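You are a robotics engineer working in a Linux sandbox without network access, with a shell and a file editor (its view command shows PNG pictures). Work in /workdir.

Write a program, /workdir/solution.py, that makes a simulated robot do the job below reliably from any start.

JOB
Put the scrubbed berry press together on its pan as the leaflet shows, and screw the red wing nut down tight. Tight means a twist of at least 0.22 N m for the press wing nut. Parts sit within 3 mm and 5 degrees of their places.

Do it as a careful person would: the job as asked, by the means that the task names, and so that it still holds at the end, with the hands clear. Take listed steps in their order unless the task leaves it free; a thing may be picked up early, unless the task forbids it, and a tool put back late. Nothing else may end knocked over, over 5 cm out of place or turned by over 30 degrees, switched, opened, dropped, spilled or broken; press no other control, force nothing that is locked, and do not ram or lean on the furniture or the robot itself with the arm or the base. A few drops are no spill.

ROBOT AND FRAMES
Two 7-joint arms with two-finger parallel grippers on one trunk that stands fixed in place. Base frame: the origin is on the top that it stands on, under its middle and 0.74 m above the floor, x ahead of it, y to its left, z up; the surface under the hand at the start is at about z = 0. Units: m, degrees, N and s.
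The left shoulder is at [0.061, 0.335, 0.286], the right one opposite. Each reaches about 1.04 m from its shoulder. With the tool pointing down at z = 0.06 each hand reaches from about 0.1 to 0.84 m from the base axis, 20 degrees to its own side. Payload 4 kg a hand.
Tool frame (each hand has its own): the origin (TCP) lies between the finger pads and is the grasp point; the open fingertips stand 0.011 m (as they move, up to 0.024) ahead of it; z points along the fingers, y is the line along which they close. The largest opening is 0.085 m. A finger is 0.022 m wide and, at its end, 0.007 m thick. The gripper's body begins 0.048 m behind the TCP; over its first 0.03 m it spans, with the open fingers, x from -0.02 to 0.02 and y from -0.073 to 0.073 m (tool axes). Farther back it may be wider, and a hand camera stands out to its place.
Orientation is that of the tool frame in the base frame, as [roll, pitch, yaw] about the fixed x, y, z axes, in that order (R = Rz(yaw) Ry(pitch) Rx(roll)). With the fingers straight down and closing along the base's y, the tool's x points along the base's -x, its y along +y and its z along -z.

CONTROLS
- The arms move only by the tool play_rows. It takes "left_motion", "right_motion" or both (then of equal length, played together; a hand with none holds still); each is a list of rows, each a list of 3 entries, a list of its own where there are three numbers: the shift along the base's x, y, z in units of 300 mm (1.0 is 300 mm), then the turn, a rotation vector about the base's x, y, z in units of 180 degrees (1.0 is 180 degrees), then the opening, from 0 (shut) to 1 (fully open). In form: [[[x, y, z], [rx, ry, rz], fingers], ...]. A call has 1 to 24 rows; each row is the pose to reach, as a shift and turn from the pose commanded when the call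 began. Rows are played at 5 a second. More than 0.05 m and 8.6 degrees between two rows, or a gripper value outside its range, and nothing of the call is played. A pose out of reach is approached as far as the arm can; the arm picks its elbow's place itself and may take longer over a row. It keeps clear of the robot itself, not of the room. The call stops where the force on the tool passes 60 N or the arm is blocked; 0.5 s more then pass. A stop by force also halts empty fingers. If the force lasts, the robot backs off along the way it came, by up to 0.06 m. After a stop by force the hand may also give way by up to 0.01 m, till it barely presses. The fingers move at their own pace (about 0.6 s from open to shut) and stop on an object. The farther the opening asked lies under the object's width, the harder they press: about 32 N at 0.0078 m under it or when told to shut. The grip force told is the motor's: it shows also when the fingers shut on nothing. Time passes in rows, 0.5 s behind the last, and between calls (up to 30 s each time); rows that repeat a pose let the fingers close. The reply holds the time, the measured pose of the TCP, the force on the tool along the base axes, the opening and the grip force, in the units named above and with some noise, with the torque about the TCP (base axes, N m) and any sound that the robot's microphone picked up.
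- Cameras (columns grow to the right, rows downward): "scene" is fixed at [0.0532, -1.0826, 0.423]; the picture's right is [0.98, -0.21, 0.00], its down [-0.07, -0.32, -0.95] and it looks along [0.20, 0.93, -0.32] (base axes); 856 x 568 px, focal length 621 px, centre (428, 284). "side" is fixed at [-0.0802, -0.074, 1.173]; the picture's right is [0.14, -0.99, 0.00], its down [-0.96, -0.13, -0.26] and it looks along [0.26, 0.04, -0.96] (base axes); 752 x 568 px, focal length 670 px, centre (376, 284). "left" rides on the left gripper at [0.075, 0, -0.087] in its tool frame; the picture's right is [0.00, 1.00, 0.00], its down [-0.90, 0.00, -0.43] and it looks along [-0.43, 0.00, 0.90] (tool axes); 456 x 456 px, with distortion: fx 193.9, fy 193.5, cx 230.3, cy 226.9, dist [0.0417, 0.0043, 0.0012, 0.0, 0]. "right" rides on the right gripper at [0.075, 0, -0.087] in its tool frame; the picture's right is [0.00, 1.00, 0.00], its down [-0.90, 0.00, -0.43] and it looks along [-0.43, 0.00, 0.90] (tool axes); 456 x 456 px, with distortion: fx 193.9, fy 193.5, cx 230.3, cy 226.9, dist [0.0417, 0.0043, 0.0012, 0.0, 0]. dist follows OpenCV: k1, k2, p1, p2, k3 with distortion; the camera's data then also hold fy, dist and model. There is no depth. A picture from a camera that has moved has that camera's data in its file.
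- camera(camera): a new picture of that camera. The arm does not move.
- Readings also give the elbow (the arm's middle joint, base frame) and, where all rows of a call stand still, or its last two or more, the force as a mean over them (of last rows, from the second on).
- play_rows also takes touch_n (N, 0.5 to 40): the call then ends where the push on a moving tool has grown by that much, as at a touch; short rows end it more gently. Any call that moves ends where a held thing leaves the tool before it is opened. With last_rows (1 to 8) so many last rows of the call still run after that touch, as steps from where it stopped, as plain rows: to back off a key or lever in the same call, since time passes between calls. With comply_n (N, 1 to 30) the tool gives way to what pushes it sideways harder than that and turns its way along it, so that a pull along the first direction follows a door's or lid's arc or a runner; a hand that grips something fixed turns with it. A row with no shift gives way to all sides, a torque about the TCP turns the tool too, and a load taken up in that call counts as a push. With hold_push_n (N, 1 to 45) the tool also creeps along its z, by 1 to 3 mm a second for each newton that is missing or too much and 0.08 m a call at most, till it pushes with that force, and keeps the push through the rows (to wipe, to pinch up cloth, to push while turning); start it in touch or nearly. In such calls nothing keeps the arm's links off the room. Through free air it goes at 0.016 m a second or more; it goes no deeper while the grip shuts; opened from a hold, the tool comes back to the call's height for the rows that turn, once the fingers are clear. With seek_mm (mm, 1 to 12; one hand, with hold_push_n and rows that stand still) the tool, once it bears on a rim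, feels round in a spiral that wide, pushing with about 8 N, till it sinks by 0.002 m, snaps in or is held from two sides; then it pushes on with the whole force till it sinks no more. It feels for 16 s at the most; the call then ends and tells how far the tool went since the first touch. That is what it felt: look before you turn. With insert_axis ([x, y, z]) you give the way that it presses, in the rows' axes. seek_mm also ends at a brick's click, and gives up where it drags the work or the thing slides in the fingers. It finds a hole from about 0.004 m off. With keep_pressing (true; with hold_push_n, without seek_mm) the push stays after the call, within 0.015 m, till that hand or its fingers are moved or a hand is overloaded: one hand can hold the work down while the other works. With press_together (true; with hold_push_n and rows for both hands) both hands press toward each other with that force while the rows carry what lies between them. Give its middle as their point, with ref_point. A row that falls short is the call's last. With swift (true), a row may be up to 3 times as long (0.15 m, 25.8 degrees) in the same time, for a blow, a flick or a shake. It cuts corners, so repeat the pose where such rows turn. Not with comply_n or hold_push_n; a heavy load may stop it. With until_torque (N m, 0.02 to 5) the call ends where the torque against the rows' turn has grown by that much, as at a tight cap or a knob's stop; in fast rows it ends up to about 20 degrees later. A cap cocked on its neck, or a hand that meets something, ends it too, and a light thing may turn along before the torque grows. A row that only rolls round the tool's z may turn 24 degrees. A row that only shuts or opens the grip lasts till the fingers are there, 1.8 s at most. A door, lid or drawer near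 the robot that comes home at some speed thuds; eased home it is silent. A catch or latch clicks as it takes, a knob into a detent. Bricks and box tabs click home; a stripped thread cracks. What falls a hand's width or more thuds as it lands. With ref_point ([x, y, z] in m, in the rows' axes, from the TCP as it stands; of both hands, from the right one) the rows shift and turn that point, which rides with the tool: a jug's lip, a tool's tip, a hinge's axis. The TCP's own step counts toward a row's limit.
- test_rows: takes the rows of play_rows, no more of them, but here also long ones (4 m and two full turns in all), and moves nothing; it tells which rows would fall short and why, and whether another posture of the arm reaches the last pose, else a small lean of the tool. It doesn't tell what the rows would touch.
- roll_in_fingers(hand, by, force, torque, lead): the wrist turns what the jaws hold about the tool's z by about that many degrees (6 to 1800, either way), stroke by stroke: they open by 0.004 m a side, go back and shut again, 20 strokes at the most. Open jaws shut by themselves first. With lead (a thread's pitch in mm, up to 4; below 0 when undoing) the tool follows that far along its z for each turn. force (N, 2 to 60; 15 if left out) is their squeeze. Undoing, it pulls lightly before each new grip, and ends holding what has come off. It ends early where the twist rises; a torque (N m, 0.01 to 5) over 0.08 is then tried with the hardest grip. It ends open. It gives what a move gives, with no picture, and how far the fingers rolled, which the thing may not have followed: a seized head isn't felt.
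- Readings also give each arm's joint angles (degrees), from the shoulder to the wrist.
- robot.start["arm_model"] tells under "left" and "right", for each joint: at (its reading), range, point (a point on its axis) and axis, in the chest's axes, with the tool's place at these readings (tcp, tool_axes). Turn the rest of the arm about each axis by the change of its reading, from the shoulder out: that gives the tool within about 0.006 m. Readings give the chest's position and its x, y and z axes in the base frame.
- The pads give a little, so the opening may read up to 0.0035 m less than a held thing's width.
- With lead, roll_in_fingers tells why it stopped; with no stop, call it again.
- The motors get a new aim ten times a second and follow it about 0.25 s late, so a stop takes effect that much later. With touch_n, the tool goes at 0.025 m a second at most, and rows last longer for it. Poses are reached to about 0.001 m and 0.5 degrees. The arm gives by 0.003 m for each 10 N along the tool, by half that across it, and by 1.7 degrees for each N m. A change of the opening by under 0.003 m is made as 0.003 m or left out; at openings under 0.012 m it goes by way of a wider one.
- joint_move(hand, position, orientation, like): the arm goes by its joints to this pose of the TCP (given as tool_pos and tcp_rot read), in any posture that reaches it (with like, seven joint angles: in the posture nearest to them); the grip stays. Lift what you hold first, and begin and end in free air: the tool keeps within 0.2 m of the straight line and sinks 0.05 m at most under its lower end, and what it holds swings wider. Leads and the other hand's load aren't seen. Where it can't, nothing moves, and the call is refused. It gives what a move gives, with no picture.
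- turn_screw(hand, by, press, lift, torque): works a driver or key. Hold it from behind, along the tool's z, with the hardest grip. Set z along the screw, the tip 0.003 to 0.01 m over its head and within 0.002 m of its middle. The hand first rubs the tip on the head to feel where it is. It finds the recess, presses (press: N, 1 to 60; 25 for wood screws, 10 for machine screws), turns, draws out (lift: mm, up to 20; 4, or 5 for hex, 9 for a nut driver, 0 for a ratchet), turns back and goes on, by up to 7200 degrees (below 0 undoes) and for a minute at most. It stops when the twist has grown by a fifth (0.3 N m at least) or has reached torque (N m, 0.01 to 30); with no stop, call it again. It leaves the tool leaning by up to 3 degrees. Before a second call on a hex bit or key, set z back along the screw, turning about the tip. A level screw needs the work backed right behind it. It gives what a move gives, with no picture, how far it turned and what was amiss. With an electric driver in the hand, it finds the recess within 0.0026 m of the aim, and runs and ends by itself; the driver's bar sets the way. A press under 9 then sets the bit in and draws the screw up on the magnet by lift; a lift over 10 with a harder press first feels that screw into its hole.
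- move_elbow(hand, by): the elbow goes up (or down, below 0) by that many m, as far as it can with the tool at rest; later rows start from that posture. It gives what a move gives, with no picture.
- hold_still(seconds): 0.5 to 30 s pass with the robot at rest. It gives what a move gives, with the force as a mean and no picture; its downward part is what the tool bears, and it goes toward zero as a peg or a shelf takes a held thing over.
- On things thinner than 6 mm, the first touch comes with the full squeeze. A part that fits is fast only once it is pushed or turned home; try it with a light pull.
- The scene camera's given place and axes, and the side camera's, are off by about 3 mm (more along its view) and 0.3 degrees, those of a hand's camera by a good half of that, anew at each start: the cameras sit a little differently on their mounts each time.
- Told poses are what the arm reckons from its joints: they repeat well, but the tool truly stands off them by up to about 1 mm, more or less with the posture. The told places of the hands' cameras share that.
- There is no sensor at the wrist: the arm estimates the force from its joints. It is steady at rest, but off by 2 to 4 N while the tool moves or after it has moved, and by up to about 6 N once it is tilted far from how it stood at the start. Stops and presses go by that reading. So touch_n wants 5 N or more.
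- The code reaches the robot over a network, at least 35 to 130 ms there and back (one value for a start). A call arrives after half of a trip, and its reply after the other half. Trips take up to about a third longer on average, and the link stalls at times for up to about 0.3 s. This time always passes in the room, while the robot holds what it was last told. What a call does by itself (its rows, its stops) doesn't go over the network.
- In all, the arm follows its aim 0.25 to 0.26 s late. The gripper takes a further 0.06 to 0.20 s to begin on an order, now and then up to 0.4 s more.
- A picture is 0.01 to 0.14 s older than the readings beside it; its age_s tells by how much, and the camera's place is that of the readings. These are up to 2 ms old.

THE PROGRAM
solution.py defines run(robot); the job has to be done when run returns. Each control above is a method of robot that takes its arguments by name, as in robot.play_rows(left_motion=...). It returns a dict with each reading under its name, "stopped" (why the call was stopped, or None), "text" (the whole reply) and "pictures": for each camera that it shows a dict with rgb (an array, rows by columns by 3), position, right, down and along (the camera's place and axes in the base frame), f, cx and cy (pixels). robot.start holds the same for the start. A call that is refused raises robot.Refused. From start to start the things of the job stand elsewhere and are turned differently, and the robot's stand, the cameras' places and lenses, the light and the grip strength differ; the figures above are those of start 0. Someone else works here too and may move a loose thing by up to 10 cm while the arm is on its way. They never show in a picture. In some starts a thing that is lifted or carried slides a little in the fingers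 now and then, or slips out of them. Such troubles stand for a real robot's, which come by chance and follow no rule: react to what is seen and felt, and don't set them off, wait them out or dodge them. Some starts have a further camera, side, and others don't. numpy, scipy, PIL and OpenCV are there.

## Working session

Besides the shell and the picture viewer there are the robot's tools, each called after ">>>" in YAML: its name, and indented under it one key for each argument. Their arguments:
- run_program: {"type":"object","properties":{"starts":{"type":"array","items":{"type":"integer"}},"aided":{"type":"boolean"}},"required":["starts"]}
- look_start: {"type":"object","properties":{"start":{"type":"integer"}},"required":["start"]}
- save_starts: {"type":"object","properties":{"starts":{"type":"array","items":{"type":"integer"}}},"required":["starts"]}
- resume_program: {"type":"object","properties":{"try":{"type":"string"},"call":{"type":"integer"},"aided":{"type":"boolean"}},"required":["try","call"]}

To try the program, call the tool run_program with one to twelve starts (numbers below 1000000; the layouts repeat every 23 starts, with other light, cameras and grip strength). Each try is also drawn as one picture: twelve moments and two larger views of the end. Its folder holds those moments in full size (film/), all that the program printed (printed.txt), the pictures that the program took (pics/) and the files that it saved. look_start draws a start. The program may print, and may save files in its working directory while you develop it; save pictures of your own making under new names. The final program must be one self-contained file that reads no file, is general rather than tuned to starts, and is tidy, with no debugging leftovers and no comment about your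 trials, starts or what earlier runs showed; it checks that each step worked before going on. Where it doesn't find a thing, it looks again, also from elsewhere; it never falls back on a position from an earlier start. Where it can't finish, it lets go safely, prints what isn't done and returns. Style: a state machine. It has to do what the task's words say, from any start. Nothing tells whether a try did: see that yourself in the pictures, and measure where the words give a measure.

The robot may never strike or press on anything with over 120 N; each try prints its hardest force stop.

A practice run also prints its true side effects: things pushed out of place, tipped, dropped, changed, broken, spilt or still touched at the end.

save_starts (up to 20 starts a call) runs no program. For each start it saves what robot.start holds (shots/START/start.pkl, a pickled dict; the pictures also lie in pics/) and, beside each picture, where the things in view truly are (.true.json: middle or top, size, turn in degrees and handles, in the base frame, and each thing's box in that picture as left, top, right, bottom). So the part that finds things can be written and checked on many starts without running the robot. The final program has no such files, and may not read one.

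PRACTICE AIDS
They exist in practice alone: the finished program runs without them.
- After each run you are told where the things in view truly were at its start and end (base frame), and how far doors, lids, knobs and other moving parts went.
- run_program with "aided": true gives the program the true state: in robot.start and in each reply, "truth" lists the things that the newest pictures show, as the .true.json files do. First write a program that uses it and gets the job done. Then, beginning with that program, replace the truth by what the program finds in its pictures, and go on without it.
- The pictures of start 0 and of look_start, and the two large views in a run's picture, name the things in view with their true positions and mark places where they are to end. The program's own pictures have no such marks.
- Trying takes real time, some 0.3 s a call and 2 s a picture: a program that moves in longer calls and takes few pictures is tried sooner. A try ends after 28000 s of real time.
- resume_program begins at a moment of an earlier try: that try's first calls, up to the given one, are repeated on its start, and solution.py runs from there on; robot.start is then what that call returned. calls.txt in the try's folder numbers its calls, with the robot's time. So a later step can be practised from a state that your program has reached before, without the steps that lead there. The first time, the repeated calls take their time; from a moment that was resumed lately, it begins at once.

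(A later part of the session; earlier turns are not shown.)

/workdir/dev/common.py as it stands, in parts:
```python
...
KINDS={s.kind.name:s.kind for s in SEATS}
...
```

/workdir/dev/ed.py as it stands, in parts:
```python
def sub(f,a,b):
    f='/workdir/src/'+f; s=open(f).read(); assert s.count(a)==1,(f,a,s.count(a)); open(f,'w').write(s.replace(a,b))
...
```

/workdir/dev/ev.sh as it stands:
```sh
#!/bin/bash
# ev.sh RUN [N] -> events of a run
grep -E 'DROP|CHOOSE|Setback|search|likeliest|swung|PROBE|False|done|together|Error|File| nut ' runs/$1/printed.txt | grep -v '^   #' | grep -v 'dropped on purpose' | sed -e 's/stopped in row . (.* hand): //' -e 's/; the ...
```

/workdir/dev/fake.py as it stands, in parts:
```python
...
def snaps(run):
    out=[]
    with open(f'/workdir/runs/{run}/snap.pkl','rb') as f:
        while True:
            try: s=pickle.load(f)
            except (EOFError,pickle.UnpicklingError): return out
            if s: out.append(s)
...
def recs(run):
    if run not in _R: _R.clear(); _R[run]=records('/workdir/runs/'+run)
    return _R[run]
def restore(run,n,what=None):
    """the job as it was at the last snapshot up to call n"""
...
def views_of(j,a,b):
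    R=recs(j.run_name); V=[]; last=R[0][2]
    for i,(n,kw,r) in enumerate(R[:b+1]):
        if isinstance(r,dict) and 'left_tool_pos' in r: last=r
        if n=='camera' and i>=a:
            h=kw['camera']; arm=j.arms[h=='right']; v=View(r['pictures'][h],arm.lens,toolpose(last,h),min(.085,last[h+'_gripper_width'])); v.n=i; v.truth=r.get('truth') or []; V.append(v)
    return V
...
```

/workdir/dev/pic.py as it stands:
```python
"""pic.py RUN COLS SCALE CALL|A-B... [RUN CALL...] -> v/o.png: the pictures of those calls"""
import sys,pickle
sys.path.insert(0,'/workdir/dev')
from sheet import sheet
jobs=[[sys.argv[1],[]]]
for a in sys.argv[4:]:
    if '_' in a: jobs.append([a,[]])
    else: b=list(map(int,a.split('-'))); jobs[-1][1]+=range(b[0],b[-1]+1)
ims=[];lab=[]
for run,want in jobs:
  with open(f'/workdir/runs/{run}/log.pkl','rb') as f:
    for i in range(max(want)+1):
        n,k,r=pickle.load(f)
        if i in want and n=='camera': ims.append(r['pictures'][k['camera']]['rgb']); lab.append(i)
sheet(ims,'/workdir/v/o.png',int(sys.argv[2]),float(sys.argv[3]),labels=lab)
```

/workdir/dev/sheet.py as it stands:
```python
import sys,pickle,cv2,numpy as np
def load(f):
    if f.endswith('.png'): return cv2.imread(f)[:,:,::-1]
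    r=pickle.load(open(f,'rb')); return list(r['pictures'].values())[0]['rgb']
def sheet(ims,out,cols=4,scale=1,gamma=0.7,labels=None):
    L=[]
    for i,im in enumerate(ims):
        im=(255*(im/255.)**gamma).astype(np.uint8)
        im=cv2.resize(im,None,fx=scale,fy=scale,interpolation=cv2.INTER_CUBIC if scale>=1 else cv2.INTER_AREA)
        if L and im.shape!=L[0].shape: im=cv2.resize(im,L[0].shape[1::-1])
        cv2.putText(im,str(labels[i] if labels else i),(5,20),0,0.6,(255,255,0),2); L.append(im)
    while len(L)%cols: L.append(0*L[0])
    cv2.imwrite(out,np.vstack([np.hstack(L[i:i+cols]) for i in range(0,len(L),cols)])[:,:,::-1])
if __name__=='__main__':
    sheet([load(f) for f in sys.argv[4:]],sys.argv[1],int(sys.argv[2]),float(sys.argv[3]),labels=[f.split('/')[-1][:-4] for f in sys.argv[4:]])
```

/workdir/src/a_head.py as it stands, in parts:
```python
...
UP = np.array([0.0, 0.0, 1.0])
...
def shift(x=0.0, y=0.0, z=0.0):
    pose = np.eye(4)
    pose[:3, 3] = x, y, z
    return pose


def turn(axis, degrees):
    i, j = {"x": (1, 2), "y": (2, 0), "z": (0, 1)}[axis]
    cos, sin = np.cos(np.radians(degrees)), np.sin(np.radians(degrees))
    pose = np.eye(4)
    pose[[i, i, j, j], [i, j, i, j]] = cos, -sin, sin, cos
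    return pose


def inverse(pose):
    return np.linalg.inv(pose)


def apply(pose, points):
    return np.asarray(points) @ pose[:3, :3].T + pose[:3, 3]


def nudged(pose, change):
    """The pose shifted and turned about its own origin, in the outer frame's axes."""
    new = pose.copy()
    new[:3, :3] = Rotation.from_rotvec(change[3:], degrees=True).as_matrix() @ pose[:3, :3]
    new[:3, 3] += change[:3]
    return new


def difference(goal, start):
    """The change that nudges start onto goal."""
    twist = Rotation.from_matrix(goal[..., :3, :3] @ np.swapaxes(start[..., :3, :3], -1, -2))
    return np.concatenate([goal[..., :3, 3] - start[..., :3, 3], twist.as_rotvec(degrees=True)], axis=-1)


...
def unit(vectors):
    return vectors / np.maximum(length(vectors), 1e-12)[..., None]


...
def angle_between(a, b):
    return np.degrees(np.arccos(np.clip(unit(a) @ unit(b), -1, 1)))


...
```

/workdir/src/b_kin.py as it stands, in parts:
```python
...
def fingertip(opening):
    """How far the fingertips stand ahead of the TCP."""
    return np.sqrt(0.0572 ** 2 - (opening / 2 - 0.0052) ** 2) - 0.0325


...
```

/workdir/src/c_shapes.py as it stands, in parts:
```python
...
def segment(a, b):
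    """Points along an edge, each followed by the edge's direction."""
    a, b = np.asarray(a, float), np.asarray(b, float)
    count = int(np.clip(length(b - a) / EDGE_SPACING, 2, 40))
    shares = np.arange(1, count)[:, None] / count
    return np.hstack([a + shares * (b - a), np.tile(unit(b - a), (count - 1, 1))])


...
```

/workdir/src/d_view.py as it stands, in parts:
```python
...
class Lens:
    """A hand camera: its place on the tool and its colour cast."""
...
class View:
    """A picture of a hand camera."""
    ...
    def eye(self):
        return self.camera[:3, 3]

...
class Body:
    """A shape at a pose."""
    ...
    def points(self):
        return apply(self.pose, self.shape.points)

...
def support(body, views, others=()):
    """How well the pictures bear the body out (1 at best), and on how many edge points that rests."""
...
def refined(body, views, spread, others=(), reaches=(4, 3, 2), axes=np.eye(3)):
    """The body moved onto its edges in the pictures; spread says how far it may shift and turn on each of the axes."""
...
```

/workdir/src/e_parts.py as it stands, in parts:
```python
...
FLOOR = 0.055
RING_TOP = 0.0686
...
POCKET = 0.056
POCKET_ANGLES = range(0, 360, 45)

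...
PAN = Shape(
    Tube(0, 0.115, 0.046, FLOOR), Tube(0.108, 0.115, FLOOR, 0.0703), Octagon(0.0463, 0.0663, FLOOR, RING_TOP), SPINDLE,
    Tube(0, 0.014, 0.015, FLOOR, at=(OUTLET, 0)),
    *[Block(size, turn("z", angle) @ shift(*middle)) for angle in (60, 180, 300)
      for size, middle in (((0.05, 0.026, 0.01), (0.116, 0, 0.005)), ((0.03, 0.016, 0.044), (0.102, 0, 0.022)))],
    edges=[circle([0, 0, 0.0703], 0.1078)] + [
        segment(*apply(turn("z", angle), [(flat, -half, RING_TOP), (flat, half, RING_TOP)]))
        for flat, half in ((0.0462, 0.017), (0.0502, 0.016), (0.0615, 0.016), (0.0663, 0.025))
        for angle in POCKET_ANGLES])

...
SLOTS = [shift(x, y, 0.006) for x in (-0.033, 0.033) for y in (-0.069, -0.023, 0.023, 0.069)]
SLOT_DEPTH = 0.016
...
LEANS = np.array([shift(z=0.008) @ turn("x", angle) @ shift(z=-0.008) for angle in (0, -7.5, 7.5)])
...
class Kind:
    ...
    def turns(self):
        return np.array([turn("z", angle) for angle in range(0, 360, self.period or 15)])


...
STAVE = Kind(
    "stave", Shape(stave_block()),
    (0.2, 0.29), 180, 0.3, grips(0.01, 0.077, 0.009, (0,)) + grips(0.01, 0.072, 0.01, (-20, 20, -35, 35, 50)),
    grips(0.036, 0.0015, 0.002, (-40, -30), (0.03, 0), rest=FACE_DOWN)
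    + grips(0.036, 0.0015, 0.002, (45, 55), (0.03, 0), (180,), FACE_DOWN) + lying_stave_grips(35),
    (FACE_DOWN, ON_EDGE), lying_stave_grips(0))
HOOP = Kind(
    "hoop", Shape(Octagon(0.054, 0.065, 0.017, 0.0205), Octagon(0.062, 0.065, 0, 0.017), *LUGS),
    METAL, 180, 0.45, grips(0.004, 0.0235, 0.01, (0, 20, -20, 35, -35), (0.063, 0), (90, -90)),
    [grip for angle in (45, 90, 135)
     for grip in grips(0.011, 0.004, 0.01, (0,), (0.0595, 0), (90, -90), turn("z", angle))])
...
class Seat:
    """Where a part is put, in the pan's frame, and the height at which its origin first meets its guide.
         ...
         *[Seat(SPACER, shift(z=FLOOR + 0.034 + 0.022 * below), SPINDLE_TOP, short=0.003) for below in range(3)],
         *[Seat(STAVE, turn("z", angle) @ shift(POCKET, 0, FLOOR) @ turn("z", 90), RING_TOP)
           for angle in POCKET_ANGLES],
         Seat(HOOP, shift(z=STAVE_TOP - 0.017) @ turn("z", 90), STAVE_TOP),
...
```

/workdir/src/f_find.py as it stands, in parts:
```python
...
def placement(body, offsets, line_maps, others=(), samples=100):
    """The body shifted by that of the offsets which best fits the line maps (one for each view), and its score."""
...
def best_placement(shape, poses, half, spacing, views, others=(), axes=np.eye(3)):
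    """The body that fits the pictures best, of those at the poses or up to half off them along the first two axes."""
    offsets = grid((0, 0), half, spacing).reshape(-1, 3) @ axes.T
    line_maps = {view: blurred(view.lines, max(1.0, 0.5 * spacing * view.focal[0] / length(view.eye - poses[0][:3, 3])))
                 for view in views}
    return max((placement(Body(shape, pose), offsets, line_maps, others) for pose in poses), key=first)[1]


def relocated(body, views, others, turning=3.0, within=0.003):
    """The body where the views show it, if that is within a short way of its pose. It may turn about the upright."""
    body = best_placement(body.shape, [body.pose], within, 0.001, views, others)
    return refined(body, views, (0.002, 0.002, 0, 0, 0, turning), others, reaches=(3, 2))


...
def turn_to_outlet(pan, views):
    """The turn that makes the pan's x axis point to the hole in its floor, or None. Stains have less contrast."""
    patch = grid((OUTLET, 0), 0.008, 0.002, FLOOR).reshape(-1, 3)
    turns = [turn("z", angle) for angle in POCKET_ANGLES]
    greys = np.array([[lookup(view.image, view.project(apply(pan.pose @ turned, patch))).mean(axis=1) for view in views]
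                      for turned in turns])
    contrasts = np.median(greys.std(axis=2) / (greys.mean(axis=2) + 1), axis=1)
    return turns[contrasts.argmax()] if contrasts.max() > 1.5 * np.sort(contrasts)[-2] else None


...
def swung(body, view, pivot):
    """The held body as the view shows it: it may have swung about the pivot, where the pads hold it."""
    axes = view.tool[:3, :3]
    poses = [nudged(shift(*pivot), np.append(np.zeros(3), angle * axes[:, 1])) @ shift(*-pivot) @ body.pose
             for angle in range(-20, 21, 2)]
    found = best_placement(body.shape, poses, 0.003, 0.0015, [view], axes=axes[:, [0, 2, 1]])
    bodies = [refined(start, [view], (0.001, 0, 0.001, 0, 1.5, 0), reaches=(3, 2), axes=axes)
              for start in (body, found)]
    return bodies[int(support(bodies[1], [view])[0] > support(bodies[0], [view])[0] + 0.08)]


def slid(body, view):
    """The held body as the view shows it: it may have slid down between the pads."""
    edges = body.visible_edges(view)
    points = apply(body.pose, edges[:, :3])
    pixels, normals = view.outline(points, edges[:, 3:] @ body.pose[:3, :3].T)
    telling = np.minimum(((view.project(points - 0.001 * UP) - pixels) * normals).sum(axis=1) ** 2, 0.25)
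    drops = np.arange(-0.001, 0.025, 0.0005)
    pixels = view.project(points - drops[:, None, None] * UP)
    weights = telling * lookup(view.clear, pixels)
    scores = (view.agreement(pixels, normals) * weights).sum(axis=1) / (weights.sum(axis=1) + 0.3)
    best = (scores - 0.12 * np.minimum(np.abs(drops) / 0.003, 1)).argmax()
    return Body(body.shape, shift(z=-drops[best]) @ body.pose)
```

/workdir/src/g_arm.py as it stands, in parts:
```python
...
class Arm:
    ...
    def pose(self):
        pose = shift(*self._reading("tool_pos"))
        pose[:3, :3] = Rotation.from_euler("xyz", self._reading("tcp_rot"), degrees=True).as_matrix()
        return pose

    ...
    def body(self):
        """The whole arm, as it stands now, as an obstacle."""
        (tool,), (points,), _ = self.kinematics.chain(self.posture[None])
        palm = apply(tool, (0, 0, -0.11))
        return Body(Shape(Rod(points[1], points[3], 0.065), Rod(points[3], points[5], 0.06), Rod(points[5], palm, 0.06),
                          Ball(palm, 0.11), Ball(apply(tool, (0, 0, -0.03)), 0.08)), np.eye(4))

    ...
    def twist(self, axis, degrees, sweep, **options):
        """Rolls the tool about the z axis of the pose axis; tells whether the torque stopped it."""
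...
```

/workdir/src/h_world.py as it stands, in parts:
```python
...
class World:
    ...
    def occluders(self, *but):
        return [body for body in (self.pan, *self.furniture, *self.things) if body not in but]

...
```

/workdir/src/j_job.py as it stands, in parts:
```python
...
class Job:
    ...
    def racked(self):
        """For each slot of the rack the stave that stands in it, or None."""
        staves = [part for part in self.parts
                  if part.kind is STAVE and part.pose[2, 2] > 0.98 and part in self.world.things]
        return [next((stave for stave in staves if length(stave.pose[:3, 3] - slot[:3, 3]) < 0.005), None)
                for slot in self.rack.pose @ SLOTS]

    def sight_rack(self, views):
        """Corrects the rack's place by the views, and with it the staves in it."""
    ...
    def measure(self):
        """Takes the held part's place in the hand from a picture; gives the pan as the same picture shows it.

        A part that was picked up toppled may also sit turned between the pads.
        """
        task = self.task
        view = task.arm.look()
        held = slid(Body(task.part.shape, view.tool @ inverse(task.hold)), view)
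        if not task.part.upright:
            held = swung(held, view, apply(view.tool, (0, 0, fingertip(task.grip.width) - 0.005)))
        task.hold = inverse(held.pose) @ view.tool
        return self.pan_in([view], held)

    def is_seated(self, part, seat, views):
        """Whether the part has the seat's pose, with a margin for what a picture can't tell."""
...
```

```bash
cd /workdir/dev && cat > t68.py <<'E'
from fake import *
def sagged(hoop, view, pivot):
    axis = unit(np.cross(UP, hoop.middle - pivot))
    poses = [nudged(shift(*pivot), np.append(np.zeros(3), angle * axis)) @ shift(*-pivot) @ hoop.pose for angle in range(-4, 13)]
    found = best_placement(hoop.shape, poses, (0, 0.016), 0.001, [view], axes=turn("x", 90)[:3, :3])
    return refined(found, [view], (0.0005, 0.0005, 0.002, 1, 1, 0.5), reaches=(3, 2))
COCKED = [turn("z", angle) @ shift(-0.06, 0, 0.017) @ turn("y", -8) @ shift(0.06, 0, -0.017) @ turn("z", -angle) for angle in range(0, 360, 45)] + [shift(z=0.017)]
def E(b,T): return (np.round(1e3*(b.middle-T[0]['centre']),1).tolist(),round(angle_between(b.pose[:3,2],UP),1),T[0]['tilt']) if T else None
for c in pickle.load(open('../v/hoops.pkl','rb')):
    s=c['snap']; t=s['task']; hold=t['hold']
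    others=[Body(PAN,s['pan'])]+[Body(KINDS[k].shape,p) for k,p,_,x in s['parts'] if x]
    for k,(n,pic,m,cast,tool,op,T) in enumerate(c['views']):
        v=View(pic,Lens(m,cast),tool,op); t0=time.time()
        if k<len(c['views'])-1:
            a=slid(Body(HOOP.shape,tool@inverse(hold)),v); pivot=apply(tool,(0,0,fingertip(.004)-.005))
            b=sagged(a,v,pivot); sa,sb=support(a,[v])[0],support(b,[v])[0]
            print(c['run'],n,'hand %.2f %.2f'%(sa,sb),E(a,T),E(b,T),round(time.time()-t0,1))
            hold=inverse((b if sb>sa+.08 else a).pose)@tool
        else:
            a=relocated(Body(HOOP.shape,s['pan']@t['seat']),[v],others)
            B=[refined(Body(HOOP.shape,a.pose@x),[v],(0.002,0.002,0.001,1,1,1),others) for x in COCKED]
            S=[support(b,[v],others)[0] for b in B]; b=B[int(np.argmax(S))]
            print(c['run'],n,'seat %.2f'%support(a,[v],others)[0],np.round(S,2),E(a,T),E(b,T),round(time.time()-t0,1))
E
python3 t68.py
```

```text
023_start0 525 hand 0.82 0.81 ([-0.2, -0.5, -0.1], np.float64(0.2), 0) ([-0.0, -0.3, -0.2], np.float64(0.4), 0) 0.2
023_start0 528 hand 0.84 0.81 ([-0.1, 0.3, 0.0], np.float64(0.1), 0) ([-0.0, 0.5, 0.1], np.float64(0.3), 0) 0.2
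023_start0 537 seat 0.84 [0.44 0.5  0.61 0.62 0.75 0.57 0.66 0.5  0.43] ([-0.3, -0.1, -0.0], np.float64(0.0), 0) ([-0.7, -1.0, 4.4], np.float64(5.9), 0) 1.3
023_start14 525 hand 0.71 0.72 ([-0.3, -0.5, 0.7], np.float64(0.2), 0) ([-0.1, -0.1, -0.1], np.float64(0.6), 0) 0.2
023_start14 527 hand 0.71 0.72 ([-0.7, -0.5, 0.6], np.float64(0.1), 0) ([-0.4, -0.0, -0.2], np.float64(0.4), 0) 0.2
023_start14 535 seat 0.76 [0.62 0.49 0.5  0.36 0.33 0.41 0.54 0.58 0.33] ([0.5, 0.3, 0.0], np.float64(0.0), 0) ([0.8, 0.9, 6.7], np.float64(7.5), 0) 1.4
023_start19 524 hand 0.69 0.68 ([-0.6, 0.3, 0.5], np.float64(0.1), 0) ([-0.5, 0.5, 0.4], np.float64(0.6), 0) 0.2
023_start19 526 hand 0.75 0.74 ([-0.6, 0.2, 0.1], np.float64(0.1), 0) ([-0.5, 0.5, -0.2], np.float64(0.4), 0) 0.2
023_start19 534 seat 0.77 [0.66 0.6  0.5  0.48 0.37 0.5  0.57 0.55 0.35] ([-0.8, 0.4, -0.0], np.float64(0.0), 0) ([-0.3, 1.3, 6.2], np.float64(7.2), 0) 1.3
023_start30 499 hand 0.80 0.82 ([0.7, -0.3, -0.4], np.float64(0.2), 0) ([0.7, -0.2, -2.9], np.float64(1.8), 0) 0.2
023_start30 503 hand 0.81 0.81 ([0.4, 0.0, -0.8], np.float64(0.1), 1) ([0.5, -0.4, -0.3], np.float64(0.3), 1) 0.2
023_start30 511 seat 0.80 [0.65 0.71 0.64 0.47 0.49 0.59 0.69 0.72 0.42] ([1.3, -0.0, 0.0], np.float64(0.0), 0) ([1.4, -0.3, 8.3], np.float64(6.8), 0) 1.2
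023_start35 505 hand 0.76 0.77 ([0.2, 0.2, -0.2], np.float64(0.1), 1) ([0.7, 0.1, -3.5], np.float64(3.2), 1) 0.2
023_start35 508 hand 0.75 0.74 ([0.0, -0.3, -0.4], np.float64(0.4), 0) ([0.2, -0.2, -0.7], np.float64(0.1), 0) 0.2
023_start35 515 seat 0.79 [0.65 0.68 0.58 0.46 0.5  0.59 0.63 0.71 0.42] ([-0.1, 0.3, 0.0], np.float64(0.0), 0) ([0.6, 0.2, 7.8], np.float64(7.0), 0) 1.0
023_start6 484 hand 0.69 0.70 ([-0.5, 0.1, -0.7], np.float64(0.1), 1) ([-0.5, -0.1, -1.1], np.float64(0.4), 1) 0.2
023_start6 488 hand 0.74 0.75 ([0.1, 0.2, -0.7], np.float64(0.3), 1) ([0.2, -0.0, -0.9], np.float64(0.6), 1) 0.2
023_start6 496 seat 0.80 [0.7  0.55 0.58 0.44 0.37 0.43 0.6  0.61 0.38] ([-0.0, -0.3, 0.0], np.float64(0.0), 0) ([0.4, 0.7, 5.2], np.float64(6.8), 0) 1.3
023_start8 556 hand 0.64 0.67 ([0.3, 0.2, -0.2], np.float64(0.1), 1) ([0.3, 1.0, -1.1], np.float64(0.9), 1) 0.2
023_start8 560 hand 0.73 0.77 ([0.5, 0.4, 0.1], np.float64(0.1), 1) ([0.5, 1.2, -1.1], np.float64(0.7), 1) 0.2
023_start8 569 seat 0.74 [0.63 0.53 0.48 0.44 0.38 0.46 0.53 0.55 0.34] ([0.8, 0.4, 0.0], np.float64(0.0), 0) ([1.1, 0.7, 5.9], np.float64(6.2), 0) 1.3
026_start37 516 hand 0.68 0.75 ([0.4, 0.8, -5.5], np.float64(0.2), 5) ([0.4, -0.9, -0.8], np.float64(4.7), 5) 0.2
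026_start37 520 hand 0.70 0.77 ([0.2, 1.1, -6.4], np.float64(0.1), 5) ([0.1, -0.7, -0.8], np.float64(4.9), 5) 0.2
026_start37 529 seat 0.64 [0.56 0.6  0.56 0.76 0.8  0.8  0.71 0.63 0.51] ([0.3, 2.8, -8.0], np.float64(0.0), 8) ([0.7, -1.2, -0.2], np.float64(6.9), 8) 1.3
026_start38 478 hand 0.74 0.71 ([-1.9, 0.1, -0.9], np.float64(0.1), 0) ([-1.5, 0.5, -1.0], np.float64(0.6), 0) 0.2
026_start38 482 hand 0.77 0.74 ([-1.2, 0.2, -0.4], np.float64(0.2), 1) ([-0.6, 0.9, -1.1], np.float64(0.7), 1) 0.2
026_start38 492 seat 0.80 [0.49 0.48 0.53 0.62 0.65 0.7  0.64 0.54 0.38] ([-0.6, 1.3, -0.0], np.float64(0.0), 0) ([-0.4, 1.2, 7.9], np.float64(7.1), 0) 1.2
026_start39 460 hand 0.78 0.79 ([0.5, -0.2, -0.2], np.float64(0.2), 0) ([-0.2, -0.9, -2.4], np.float64(0.9), 0) 0.2
026_start39 464 hand 0.80 0.80 ([0.1, -0.0, -0.1], np.float64(0.0), 0) ([-0.7, -0.4, -2.8], np.float64(1.7), 0) 0.2
026_start39 474 seat 0.83 [0.51 0.59 0.68 0.67 0.69 0.65 0.64 0.51 0.4 ] ([-1.1, -0.7, 0.0], np.float64(0.0), 0) ([-0.1, -2.2, 7.6], np.float64(8.3), 0) 1.0
026_start40 440 hand 0.76 0.75 ([-0.6, -0.1, 0.3], np.float64(0.1), 0) ([-0.8, 0.2, -0.9], np.float64(0.1), 0) 0.2
026_start40 442 hand 0.79 0.79 ([-0.7, -0.0, -0.2], np.float64(0.2), 0) ([-0.8, 0.4, -1.3], np.float64(0.1), 0) 0.2
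026_start40 451 seat 0.80 [0.67 0.6  0.67 0.51 0.41 0.44 0.58 0.59 0.39] ([-0.2, -0.0, -0.0], np.float64(0.0), 0) ([0.2, 0.3, 4.0], np.float64(4.2), 0) 1.4
026_start41 472 hand 0.75 0.75 ([0.4, 0.2, -0.2], np.float64(0.2), 1) ([0.7, 0.4, -0.8], np.float64(0.4), 1) 0.2
026_start41 474 hand 0.78 0.77 ([-0.1, 0.4, -0.1], np.float64(0.4), 0) ([0.2, 0.5, -0.5], np.float64(0.2), 0) 0.2
026_start41 481 seat 0.79 [0.7  0.6  0.58 0.48 0.44 0.47 0.58 0.65 0.4 ] ([1.3, 0.9, 0.0], np.float64(0.0), 0) ([1.7, 0.9, 5.7], np.float64(5.5), 0) 1.2
026_start42 502 hand 0.71 0.72 ([0.2, -0.5, 0.2], np.float64(0.1), 0) ([0.0, -0.4, -0.3], np.float64(0.3), 0) 0.2
026_start42 506 hand 0.73 0.73 ([0.4, -0.1, -0.6], np.float64(0.1), 0) ([0.3, 0.0, -1.0], np.float64(0.4), 0) 0.2
026_start42 514 seat 0.80 [0.68 0.59 0.61 0.51 0.39 0.46 0.57 0.62 0.38] ([0.2, 0.2, -0.0], np.float64(0.0), 0) ([0.5, 0.1, 6.4], np.float64(6.0), 0) 1.4
026_start43 433 hand 0.74 0.75 ([-0.9, -0.3, -0.6], np.float64(0.1), 0) ([-1.3, -1.0, -0.7], np.float64(0.4), 0) 0.2
026_start43 436 hand 0.76 0.78 ([-0.6, -0.7, -0.1], np.float64(0.1), 0) ([-1.0, -1.3, -0.4], np.float64(0.2), 0) 0.2
026_start43 446 seat 0.81 [0.67 0.63 0.63 0.5  0.39 0.42 0.57 0.67 0.37] ([-0.4, -0.7, 0.0], np.float64(0.0), 0) ([-0.1, 0.1, 6.0], np.float64(7.1), 0) 1.4
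026_start44 439 hand 0.68 0.70 ([-0.7, 0.4, 0.5], np.float64(0.2), 1) ([-0.3, 0.5, -0.1], np.float64(0.5), 1) 0.2
026_start44 442 hand 0.72 0.74 ([-1.2, 0.1, -0.1], np.float64(0.1), 1) ([-0.8, 0.2, -1.0], np.float64(0.2), 1) 0.2
026_start44 451 seat 0.76 [0.68 0.6  0.59 0.42 0.41 0.46 0.55 0.64 0.41] ([0.7, 0.2, 0.0], np.float64(0.0), 0) ([0.9, 0.0, 6.1], np.float64(5.9), 0) 1.4
026_start45 434 hand 0.64 0.69 ([0.1, -0.2, 0.9], np.float64(0.2), 1) ([0.7, 0.3, -0.2], np.float64(0.7), 1) 0.2
026_start45 436 hand 0.70 0.75 ([-0.6, -0.1, 0.0], np.float64(0.2), 0) ([0.1, 0.4, -1.2], np.float64(0.2), 0) 0.2
026_start45 446 seat 0.77 [0.65 0.61 0.52 0.43 0.35 0.43 0.58 0.58 0.29] ([1.0, 0.0, 0.0], np.float64(0.0), 0) ([1.1, 0.3, 6.4], np.float64(6.4), 0) 1.5
026_start47 456 hand 0.82 0.81 ([-0.1, -0.4, -0.6], np.float64(0.2), 0) ([-0.6, -0.6, -3.2], np.float64(2.2), 0) 0.2
026_start47 459 hand 0.82 0.76 ([-0.4, 0.2, -0.2], np.float64(0.2), 0) ([-0.5, 0.2, -0.2], np.float64(0.8), 0) 0.2
026_start47 467 seat 0.84 [0.53 0.58 0.72 0.74 0.68 0.62 0.64 0.52 0.42] ([-0.3, 1.0, 0.0], np.float64(0.0), 0) ([-0.4, 1.2, 8.0], np.float64(6.6), 0) 1.2
026_start48 459 hand 0.74 0.74 ([-0.3, -0.1, -0.4], np.float64(0.0), 1) ([-0.1, 0.5, -1.3], np.float64(0.4), 1) 0.2
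026_start48 462 hand 0.74 0.75 ([-0.7, -0.5, 0.2], np.float64(0.0), 1) ([-0.5, 0.0, -0.6], np.float64(0.5), 1) 0.2
026_start48 470 seat 0.78 [0.65 0.62 0.53 0.42 0.4  0.45 0.56 0.56 0.38] ([0.1, 0.4, 0.0], np.float64(0.0), 0) ([0.2, 1.2, 6.4], np.float64(7.7), 0) 1.3
```

```bash
cd /workdir/dev && python3 - <<'E'
from ed import *
sub('a_head.py','''def difference(goal, start):''','''def swivelled(pose, pivot, twist):
    """The pose turned about the point pivot by the rotation vector twist."""
    return nudged(shift(*pivot), np.append(np.zeros(3), twist)) @ shift(*-np.array(pivot)) @ pose


def difference(goal, start):''')
sub('f_find.py','''    poses = [nudged(shift(*pivot), np.append(np.zeros(3), angle * axes[:, 1])) @ shift(*-pivot) @ body.pose
             for angle in range(-20, 21, 2)]
''','''    poses = [swivelled(body.pose, pivot, angle * axes[:, 1]) for angle in range(-20, 21, 2)]
''')
sub('f_find.py','''def slid(body, view):''','''def sagged(hoop, view, pivot):
    """The held hoop as the view shows it: if the pads have no more than the end of its lug, its far side sags."""
    axis, slides = unit(np.cross(UP, hoop.middle - pivot)), np.arange(-0.016, 0.017, 0.001)[:, None]
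    poses, line_maps = [swivelled(hoop.pose, pivot, angle * axis) for angle in range(-4, 13)], {view: view.lines}
    _, found = max((placement(Body(hoop.shape, pose), slides * pose[:3, 2], line_maps) for pose in poses), key=first)
    found = refined(found, [view], (0.0005, 0.0005, 0.002, 1, 1, 0.5), reaches=(3, 2))
    askew = angle_between(found.pose[:3, 2], hoop.pose[:3, 2]) > 2
    return found if askew and support(found, [view])[0] > support(hoop, [view])[0] + 0.03 else hoop


def cocked(hoop, views, others):
    """The ways in which a hoop that seems to sit on the staves could be caught on their tops, fitted to the views."""
    poses = [swivelled(np.eye(4), apply(turned, (-0.06, 0, 0.017)), -8 * turned[:3, 1]) for turned in POCKET_TURNS]
    return [refined(Body(hoop.shape, hoop.pose @ pose), views, (0.002, 0.002, 0.001, 1, 1, 1), others)
            for pose in poses + [shift(z=0.017)]]


def slid(body, view):''')
sub('e_parts.py','POCKET_ANGLES = range(0, 360, 45)','POCKET_TURNS = [turn("z", angle) for angle in range(0, 360, 45)]')
sub('e_parts.py','''        segment(*apply(turn("z", angle), [(flat, -half, RING_TOP), (flat, half, RING_TOP)]))
        for flat, half in ((0.0462, 0.017), (0.0502, 0.016), (0.0615, 0.016), (0.0663, 0.025))
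        for angle in POCKET_ANGLES])''','''        segment(*apply(turned, [(flat, -half, RING_TOP), (flat, half, RING_TOP)])) for turned in POCKET_TURNS
        for flat, half in ((0.0462, 0.017), (0.0502, 0.016), (0.0615, 0.016), (0.0663, 0.025))])''')
sub('e_parts.py','''         *[Seat(STAVE, turn("z", angle) @ shift(POCKET, 0, FLOOR) @ turn("z", 90), RING_TOP)
           for angle in POCKET_ANGLES],''','''         *[Seat(STAVE, turned @ shift(POCKET, 0, FLOOR) @ turn("z", 90), RING_TOP) for turned in POCKET_TURNS],''')
sub('f_find.py','''    turns = [turn("z", angle) for angle in POCKET_ANGLES]
''','')
sub('f_find.py','for turned in turns])','for turned in POCKET_TURNS])')
sub('f_find.py','return turns[contrasts.argmax()]','return POCKET_TURNS[contrasts.argmax()]')
sub('j_job.py','''        held = slid(Body(task.part.shape, view.tool @ inverse(task.hold)), view)
        if not task.part.upright:
            held = swung(held, view, apply(view.tool, (0, 0, fingertip(task.grip.width) - 0.005)))
''','''        held = slid(Body(task.part.shape, view.tool @ inverse(task.hold)), view)
        pivot = apply(view.tool, (0, 0, fingertip(task.grip.width) - 0.005))
        if not task.part.upright:
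            held = swung(held, view, pivot)
        if task.part.kind is HOOP:
            held = sagged(held, view, pivot)
''')
E
grep -n POCKET_ANGLES ../src/*.py *.py | head; sed -i '/^def sagged/,/^def E/{/^def E/!d}' t68.py; sed -i 's/B=\[refined.*/B=cocked(a,[v],others)/; s/hold=inverse((b if sb>sa+.08 else a).pose)@tool/hold=inverse(b.pose)@tool/' t68.py; python3 t68.py | sed 's/np.float64//g' | awk '$3=="seat" || $4!=$5'
```

```text
023_start0 537 seat 0.84 [0.44 0.5  0.61 0.62 0.75 0.57 0.66 0.5  0.43] ([-0.3, -0.1, -0.0], (0.0), 0) ([-0.7, -1.0, 4.4], (5.9), 0) 1.4
023_start14 535 seat 0.76 [0.62 0.49 0.5  0.36 0.33 0.41 0.54 0.58 0.33] ([0.5, 0.3, 0.0], (0.0), 0) ([0.8, 0.9, 6.7], (7.5), 0) 1.4
023_start19 534 seat 0.77 [0.66 0.6  0.5  0.48 0.37 0.5  0.57 0.55 0.35] ([-0.8, 0.4, -0.0], (0.0), 0) ([-0.3, 1.3, 6.2], (7.2), 0) 1.4
023_start30 511 seat 0.80 [0.65 0.71 0.64 0.47 0.49 0.59 0.69 0.72 0.42] ([1.3, -0.0, 0.0], (0.0), 0) ([1.4, -0.3, 8.3], (6.8), 0) 1.2
023_start35 515 seat 0.79 [0.65 0.68 0.58 0.46 0.5  0.59 0.63 0.71 0.42] ([-0.1, 0.3, 0.0], (0.0), 0) ([0.6, 0.2, 7.8], (7.0), 0) 1.2
023_start6 496 seat 0.80 [0.7  0.55 0.58 0.44 0.37 0.43 0.6  0.61 0.38] ([-0.0, -0.3, 0.0], (0.0), 0) ([0.4, 0.7, 5.2], (6.8), 0) 1.4
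023_start8 569 seat 0.74 [0.63 0.53 0.48 0.44 0.38 0.46 0.53 0.55 0.34] ([0.8, 0.4, 0.0], (0.0), 0) ([1.1, 0.7, 5.9], (6.2), 0) 1.4
026_start37 516 hand 0.68 0.75 ([0.4, 0.8, -5.5], (0.2), 5) ([0.4, -0.8, -0.9], (4.6), 5) 0.2
026_start37 529 seat 0.64 [0.56 0.6  0.56 0.76 0.8  0.8  0.71 0.63 0.51] ([0.3, 2.8, -8.0], (0.0), 8) ([0.7, -1.2, -0.2], (6.9), 8) 1.4
026_start38 492 seat 0.80 [0.49 0.48 0.53 0.62 0.65 0.7  0.64 0.54 0.38] ([-0.6, 1.3, -0.0], (0.0), 0) ([-0.4, 1.2, 7.9], (7.1), 0) 1.1
026_start39 474 seat 0.83 [0.51 0.59 0.68 0.67 0.69 0.65 0.64 0.51 0.4 ] ([-1.1, -0.7, 0.0], (0.0), 0) ([-0.1, -2.2, 7.6], (8.3), 0) 1.2
026_start40 451 seat 0.80 [0.67 0.6  0.67 0.51 0.41 0.44 0.58 0.59 0.39] ([-0.2, -0.0, -0.0], (0.0), 0) ([0.2, 0.3, 4.0], (4.2), 0) 1.3
026_start41 481 seat 0.79 [0.7  0.6  0.58 0.48 0.44 0.47 0.58 0.65 0.4 ] ([1.3, 0.9, 0.0], (0.0), 0) ([1.7, 0.9, 5.7], (5.5), 0) 1.4
026_start42 514 seat 0.80 [0.68 0.59 0.61 0.51 0.39 0.46 0.57 0.62 0.38] ([0.2, 0.2, -0.0], (0.0), 0) ([0.5, 0.1, 6.4], (6.0), 0) 1.4
026_start43 446 seat 0.81 [0.67 0.63 0.63 0.5  0.39 0.42 0.57 0.67 0.37] ([-0.4, -0.7, 0.0], (0.0), 0) ([-0.1, 0.1, 6.0], (7.1), 0) 1.5
026_start44 451 seat 0.76 [0.68 0.6  0.59 0.42 0.41 0.46 0.55 0.64 0.41] ([0.7, 0.2, 0.0], (0.0), 0) ([0.9, 0.0, 6.1], (5.9), 0) 1.4
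026_start45 446 seat 0.77 [0.65 0.61 0.52 0.43 0.35 0.43 0.58 0.58 0.29] ([1.0, 0.0, 0.0], (0.0), 0) ([1.1, 0.3, 6.4], (6.4), 0) 1.4
026_start47 467 seat 0.84 [0.53 0.58 0.72 0.74 0.68 0.62 0.64 0.52 0.42] ([-0.3, 1.0, 0.0], (0.0), 0) ([-0.4, 1.2, 8.0], (6.6), 0) 1.2
026_start48 470 seat 0.78 [0.65 0.62 0.53 0.42 0.4  0.45 0.56 0.56 0.38] ([0.1, 0.4, 0.0], (0.0), 0) ([0.2, 1.2, 6.4], (7.7), 0) 1.3
```

```bash
cd /workdir && cat dev/t62.py; dev/ev.sh 026_start46 100 | grep -v "CHOOSE.* [0-9]* \(left\|right\)\| nut [0-9]" | head -30; python3 dev/pic.py 026_start46 4 0.9 283-300
```

```text
from plan_all import *
run='026_start46'; R=recs(run); S=[s for s in snaps(run) if s['what']=='search' and s['n']>280]
truth=np.array([.194,.087,.06]); allV=[]
for s in S[:5]:
    a=s['n']; cams=[i for i in range(a+1,min(a+16,len(R))) if R[i][0]=='camera'][:4]
    j=restore(run,a,'search'); V=views_of(j,a+1,cams[-1]); p=j.task.part; allV+=V
    if p in j.world.things: j.world.things.remove(p)
    others=j.world.occluders(); j.sight_rack(V)
    print(a,'foot',j.task.foot,'racked',[np.round(support(q,V,j.world.occluders(q))[0],2) for q in j.racked() if q])
    B=sorted(((support(b,V,others),b) for b in toppled(STAVE,V,j.task.foot,others)),key=lambda x:-x[0][0])
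    for (sc,n),b in B[:3]:
        print('   ',round(sc,2),n,np.round((b.middle-truth)*1e3,1),'z',np.round(b.pose[:3,2],2),'y',np.round(b.pose[:3,1],2),'low',round(b.points[:,2].min(),3),[round(support(b,[v],others)[0],2) for v in V])
    if a==S[0]['n']: first_=B
for (sc,n),b in first_[:3]:
    b=refined(b,allV,(.004,)*3+(5,)*3,others); print('all',np.round(support(b,allV,others),2),np.round((b.middle-truth)*1e3,1),np.round(b.pose[:3,2],2),np.round(b.pose[:3,1],2))
@37 found wing nut [[0.498, -0.398]]
Setback in grasp: the held thing left the tool
@144 likeliest [(0.84, 464, 0), (-0.07, 475, 0)]
@144 search spacer [392.0, -322.3, 11.0] tilt 0 err [-0.0, -0.3, 0.0] tilt 180
Setback in grasp: the held thing left the tool
@300 likeliest [(0.4, 534, 18), (0.35, 461, 13), (0.3, 532, 36), (0.24, 368, 1), (0.24, 321, 9)]
Setback in search: the stave was not found
@335 likeliest [(0.53, 494, 17), (0.49, 558, 19), (0.47, 550, 19), (0.4, 549, 16), (0.39, 520, 16)]
Setback in search: the stave was not found
@366 likeliest [(0.46, 494, 20), (0.43, 500, 19), (0.42, 476, 19), (0.4, 488, 20), (0.38, 389, 2)]
Setback in search: the stave was not found
@375 likeliest [(0.37, 445, 18), (0.36, 321, 90), (0.35, 514, 8), (0.29, 458, 9), (0.27, 586, 29)]
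Setback in search: the stave was not found
@408 likeliest [(0.43, 508, 19), (0.42, 551, 21), (0.41, 496, 12), (0.37, 523, 20), (0.36, 548, 23)]
Setback in search: the stave was not found
@439 likeliest [(0.43, 555, 19), (0.35, 485, 12), (0.25, 369, 13), (0.2, 478, 6), (0.19, 340, 1)]
Setback in search: the stave was not found
@448 likeliest [(0.42, 474, 20), (0.32, 576, 35), (0.32, 568, 29), (0.3, 534, 13), (0.29, 480, 19)]
Setback in search: the stave was not found
@479 likeliest [(0.47, 540, 17), (0.42, 549, 19), (0.33, 378, 31), (0.31, 333, 18), (0.3, 353, 18)]
Setback in search: the stave was not found
@512 likeliest [(0.47, 529, 20), (0.37, 492, 13), (0.32, 414, 147), (0.29, 477, 19), (0.28, 569, 34)]
Setback in search: the stave was not found
@521 likeliest [(0.41, 518, 18), (0.34, 500, 12), (0.26, 459, 18), (0.25, 343, 40), (0.22, 320, 7)]
Setback in search: the stave was not found
@552 likeliest [(0.41, 564, 18), (0.38, 573, 17), (0.31, 288, 92), (0.29, 390, 15), (0.27, 372, 106)]
Setback in search: the stave was not found
@585 likeliest [(0.0, 0, 8), (0.0, 0, 0)]
Setback in search: the stave was not found
@596 likeliest [(0.43, 540, 19), (0.39, 521, 22), (0.32, 576, 20), (0.23, 550, 22), (0.22, 520, 22)]
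```

View /workdir/v/o.png

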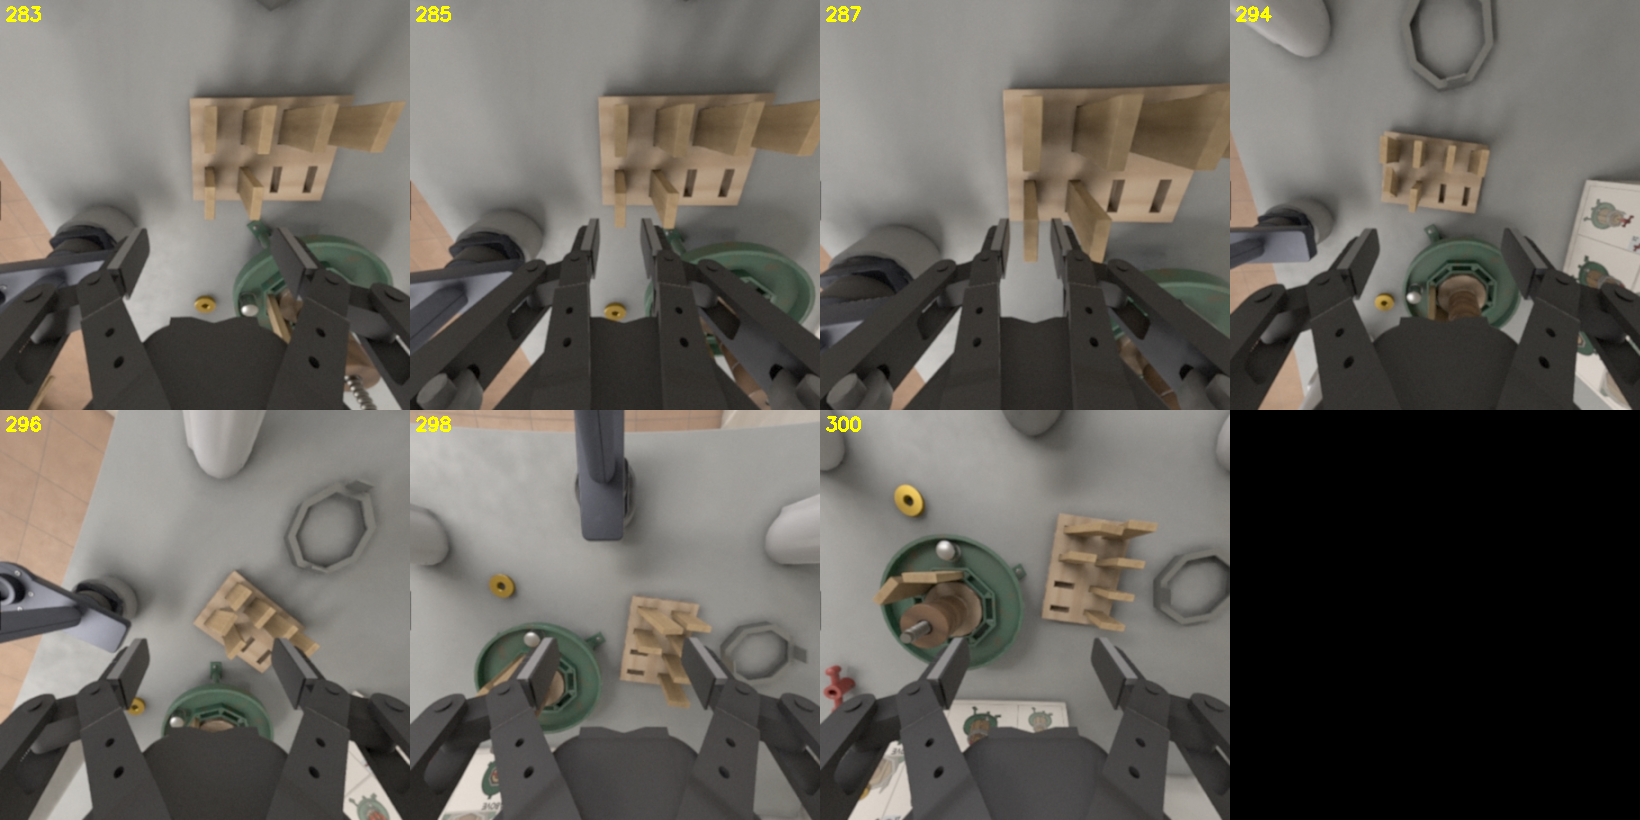

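```bash
cd /workdir/dev && cat > t69.py <<'E'
from plan_all import *
run='026_start46'; R=recs(run); S=[s for s in snaps(run) if s['what']=='search' and s['n']>280]
truth=np.array([.194,.087,.06])
for s in S[:12]:
    a=s['n']; cams=[i for i in range(a+1,min(a+16,len(R))) if R[i][0]=='camera'][:4]
    j=restore(run,a,'search'); V=views_of(j,a+1,cams[-1]); p=j.task.part
    if p in j.world.things: j.world.things.remove(p)
    others=j.world.occluders(); j.sight_rack(V); t0=time.time()
    print(a,'foot',j.task.foot,'racked',[float(np.round(support(q,V,j.world.occluders(q))[0],2)) for q in j.racked() if q])
    B=[]
    for st,slot in zip(j.racked(),j.rack.pose@SLOTS):
        if st: continue
        for side in (-1,1):
            poses=[swivelled(slot,apply(slot,(side*.019,0,SLOT_DEPTH)),side*ang*slot[:3,1])@lean for ang in range(8,33,3) for lean in LEANS]
            b=best_placement(STAVE.shape,poses,(0.003,0.009),0.0015,V,others,slot[:3,[0,2,1]])
            b=refined(b,V,(0.002,)*3+(3,)*3,others)
            B.append((support(b,V,others),b))
    B.sort(key=lambda x:-x[0][0])
    for (sc,n),b in B[:3]:
        print('   ',round(sc,2),n,np.round((b.middle-truth)*1e3,1),'z',np.round(b.pose[:3,2],2),'y',np.round(b.pose[:3,1],2),'low',round(b.points[:,2].min(),3),[float(round(support(b,[v],others)[0],2)) for v in V],round(time.time()-t0,1))
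print(j.rack.pose)
E
python3 t69.py
```

```text
291 foot [0.188  0.0756 0.046 ] racked [0.52, 0.67, 0.6, 0.56, 0.55]
    0.55 513 [ 0.1  0.1 -0.6] z [0.14 0.3  0.94] y [-0.98  0.15  0.1 ] low 0.009 [0.48, 0.51, 0.58, 0.58] 9.6
    0.39 360 [128.6  -6.  -10.9] z [-0.11  0.51  0.85] y [-0.97  0.14 -0.21] low -0.001 [0.64, 0.07, 0.18, 0.45] 9.6
    0.27 423 [ 79.3 -16.2   5.3] z [-0.06  0.17  0.98] y [-1.   -0.07 -0.05] low 0.015 [0.18, 0.23, 0.06, 0.54] 9.7
323 foot [0.1511 0.0945 0.02  ] racked [0.46, 0.65, 0.68, 0.53, 0.5]
    0.55 490 [0.7 2.1 4. ] z [0.14 0.26 0.95] y [-0.98  0.15  0.11] low 0.013 [0.44, 0.57, 0.52, 0.58] 9.5
    0.28 390 [ 80.3 -11.9  -5.7] z [-0.07  0.24  0.97] y [-1.   -0.03 -0.06] low 0.004 [0.29, 0.02, 0.12, 0.62] 9.5
    0.19 460 [ 79.1 -36.9   6.6] z [-0.14 -0.29  0.95] y [-0.99  0.11 -0.12] low 0.016 [0.01, -0.14, 0.42, 0.53] 9.6
355 foot [0.1351 0.0545 0.02  ] racked [0.61, 0.57, 0.57, 0.58, 0.59]
    0.64 445 [-0.  -0.4 -0.3] z [0.15 0.3  0.94] y [-0.98  0.15  0.11] low 0.009 [0.62, 0.65, 0.61, 0.6] 9.2
    0.4 233 [ 80.7 -14.9  -0.5] z [-0.09  0.26  0.96] y [-0.99  0.11 -0.12] low 0.009 [0.07, 0.0, 0.33, 0.6] 9.3
    0.34 162 [133.6  -8.8  -7.7] z [0.1  0.52 0.85] y [-0.98  0.19 -0.01] low 0.002 [-0.04, 0.0, 0.34, 0.34] 9.3
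367 foot [0.188  0.0756 0.046 ] racked [0.48, 0.65, 0.64, 0.65, 0.6]
    0.61 454 [-0.2  0.   0.1] z [0.14 0.29 0.95] y [-0.98  0.15  0.1 ] low 0.009 [0.59, 0.55, 0.59, 0.69] 9.5
    0.28 409 [ 85.9 -17.1  -2.4] z [0.01 0.21 0.98] y [-0.98  0.18 -0.03] low 0.007 [0.25, 0.02, 0.62, 0.26] 9.6
    0.26 437 [ -4.2 -18.1   1.7] z [ 0.14 -0.11  0.98] y [-0.98  0.09  0.15] low 0.013 [-0.06, 0.19, 0.54, 0.44] 9.6
397 foot [0.1883 0.0753 0.0054] racked [0.51, 0.61, 0.66, 0.54, 0.63]
    0.62 499 [ 0.   0.1 -1.1] z [0.14 0.3  0.94] y [-0.98  0.14  0.1 ] low 0.008 [0.62, 0.63, 0.64, 0.46] 9.3
    0.32 410 [128.2 -20.4  -6.7] z [-0.09  0.26  0.96] y [-0.98  0.13 -0.13] low 0.003 [-0.03, 0.34, 0.63, 0.32] 9.4
    0.28 503 [88.2 -1.6  1.8] z [0.09 0.5  0.86] y [-1.    0.08  0.05] low 0.012 [0.08, 0.25, 0.64, 0.2] 9.4
428 foot [0.1883 0.0753 0.0054] racked [0.52, 0.67, 0.66, 0.63, 0.59]
    0.54 515 [-0.1 -0.2 -0.5] z [0.14 0.31 0.94] y [-0.98  0.15  0.1 ] low 0.009 [0.59, 0.61, 0.37, 0.54] 9.2
    0.37 372 [ 79.1 -13.2   6.1] z [-0.06  0.22  0.97] y [-1.   -0.05 -0.05] low 0.016 [0.25, 0.47, 0.25, 0.37] 9.3
    0.3 281 [122.9 -40.3 -13.1] z [-0.22 -0.21  0.95] y [-0.96  0.21 -0.17] low -0.003 [0.31, 0.52, 0.53, 0.01] 9.3
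440 foot [0.188  0.0756 0.046 ] racked [0.46, 0.66, 0.61, 0.57, 0.5]
    0.61 451 [-0.1 -0.1 -0.4] z [0.14 0.3  0.94] y [-0.98  0.15  0.1 ] low 0.009 [0.61, 0.63, 0.43, 0.58] 9.6
    0.28 399 [128.8 -21.3 -13.5] z [-0.09  0.34  0.94] y [-0.98  0.15 -0.15] low -0.004 [0.24, 0.57, 0.42, -0.08] 9.6
    0.26 361 [ 88.9  -0.1 -11.8] z [0.06 0.48 0.87] y [-0.99  0.16 -0.03] low -0.002 [0.2, 0.55, 0.17, 0.12] 9.7
468 foot [0.1883 0.0753 0.0054] racked [0.6, 0.55, 0.66, 0.58, 0.52]
    0.6 479 [ 0.4 -0.1 -0.9] z [0.13 0.3  0.95] y [-0.99  0.14  0.09] low 0.008 [0.68, 0.55, 0.51, 0.59] 9.1
    0.39 395 [ 88.8 -12.8   2.1] z [0.05 0.27 0.96] y [-0.98  0.2  -0.01] low 0.011 [0.2, 0.68, 0.5, 0.04] 9.1
    0.28 350 [126.6 -18.5  -6.2] z [-0.08  0.3   0.95] y [-0.99  0.05 -0.1 ] low 0.003 [0.26, 0.64, 0.19, -0.13] 9.1
500 foot [0.1883 0.0753 0.0054] racked [0.45, 0.67, 0.62, 0.64, 0.52]
    0.54 468 [ 0.3  0.3 -1.7] z [0.14 0.31 0.94] y [-0.98  0.16  0.1 ] low 0.008 [0.53, 0.46, 0.51, 0.57] 9.4
    0.25 420 [ 87.5 -17.5   0.7] z [-0.01  0.19  0.98] y [-0.97  0.25 -0.06] low 0.011 [0.62, 0.21, 0.38, -0.1] 9.4
    0.2 391 [ 78.5 -33.6   5.7] z [-0.15 -0.23  0.96] y [-0.97  0.22 -0.1 ] low 0.015 [0.16, 0.29, 0.01, 0.28] 9.5
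513 foot [0.188  0.0756 0.046 ] racked [0.46, 0.59, 0.63, 0.51, 0.56]
    0.58 513 [-0.2  0.   0.2] z [0.14 0.3  0.95] y [-0.98  0.14  0.1 ] low 0.009 [0.62, 0.33, 0.59, 0.62] 9.3
    0.44 305 [128.  -16.3   0. ] z [-0.07  0.35  0.93] y [-0.98  0.14 -0.13] low 0.009 [0.63, 0.32, 0.17, 0.33] 9.4
    0.35 370 [87.7 -1.6 -3.1] z [0.1  0.53 0.84] y [-0.99  0.08  0.06] low 0.007 [0.66, 0.2, 0.12, 0.34] 9.4
541 foot [0.1883 0.0753 0.0054] racked [0.55, 0.63, 0.71, 0.64, 0.58]
    0.58 516 [-0.2 -0.2 -0.1] z [0.14 0.3  0.94] y [-0.98  0.15  0.1 ] low 0.009 [0.51, 0.61, 0.57, 0.6] 9.4
    0.36 361 [86.6 -4.4 -4.6] z [0.03 0.38 0.92] y [-0.99  0.13 -0.02] low 0.005 [0.73, -0.01, 0.17, 0.4] 9.4
    0.28 338 [126.4 -16.4  -4.2] z [-0.08  0.4   0.91] y [-0.98  0.12 -0.14] low 0.005 [0.53, 0.03, -0.02, 0.28] 9.5
574 foot [ 0.0631 -0.7255  0.02  ] racked [0.0, 0.0, 0.0, 0.0, 0.0]
    0.0 0 [126.4 -41.  -13.2] z [-0.02 -0.14  0.99] y [-0.99  0.13 -0.  ] low -0.003 [0.0, 0.0, 0.0, 0.0] 7.9
    0.0 0 [127.6 -31.9 -13.2] z [0.02 0.14 0.99] y [-0.99  0.13  0.  ] low -0.003 [0.0, 0.0, 0.0, 0.0] 7.9
    0.0 0 [ 80.8 -34.9 -13.2] z [-0.02 -0.14  0.99] y [-0.99  0.13 -0.  ] low -0.003 [0.0, 0.0, 0.0, 0.0] 7.9
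[[ 0.1328 -0.9911  0.      0.2574]
 [ 0.9911  0.1328  0.      0.0954]
 [ 0.      0.      1.      0.    ]
 [ 0.      0.      0.      1.    ]]
```

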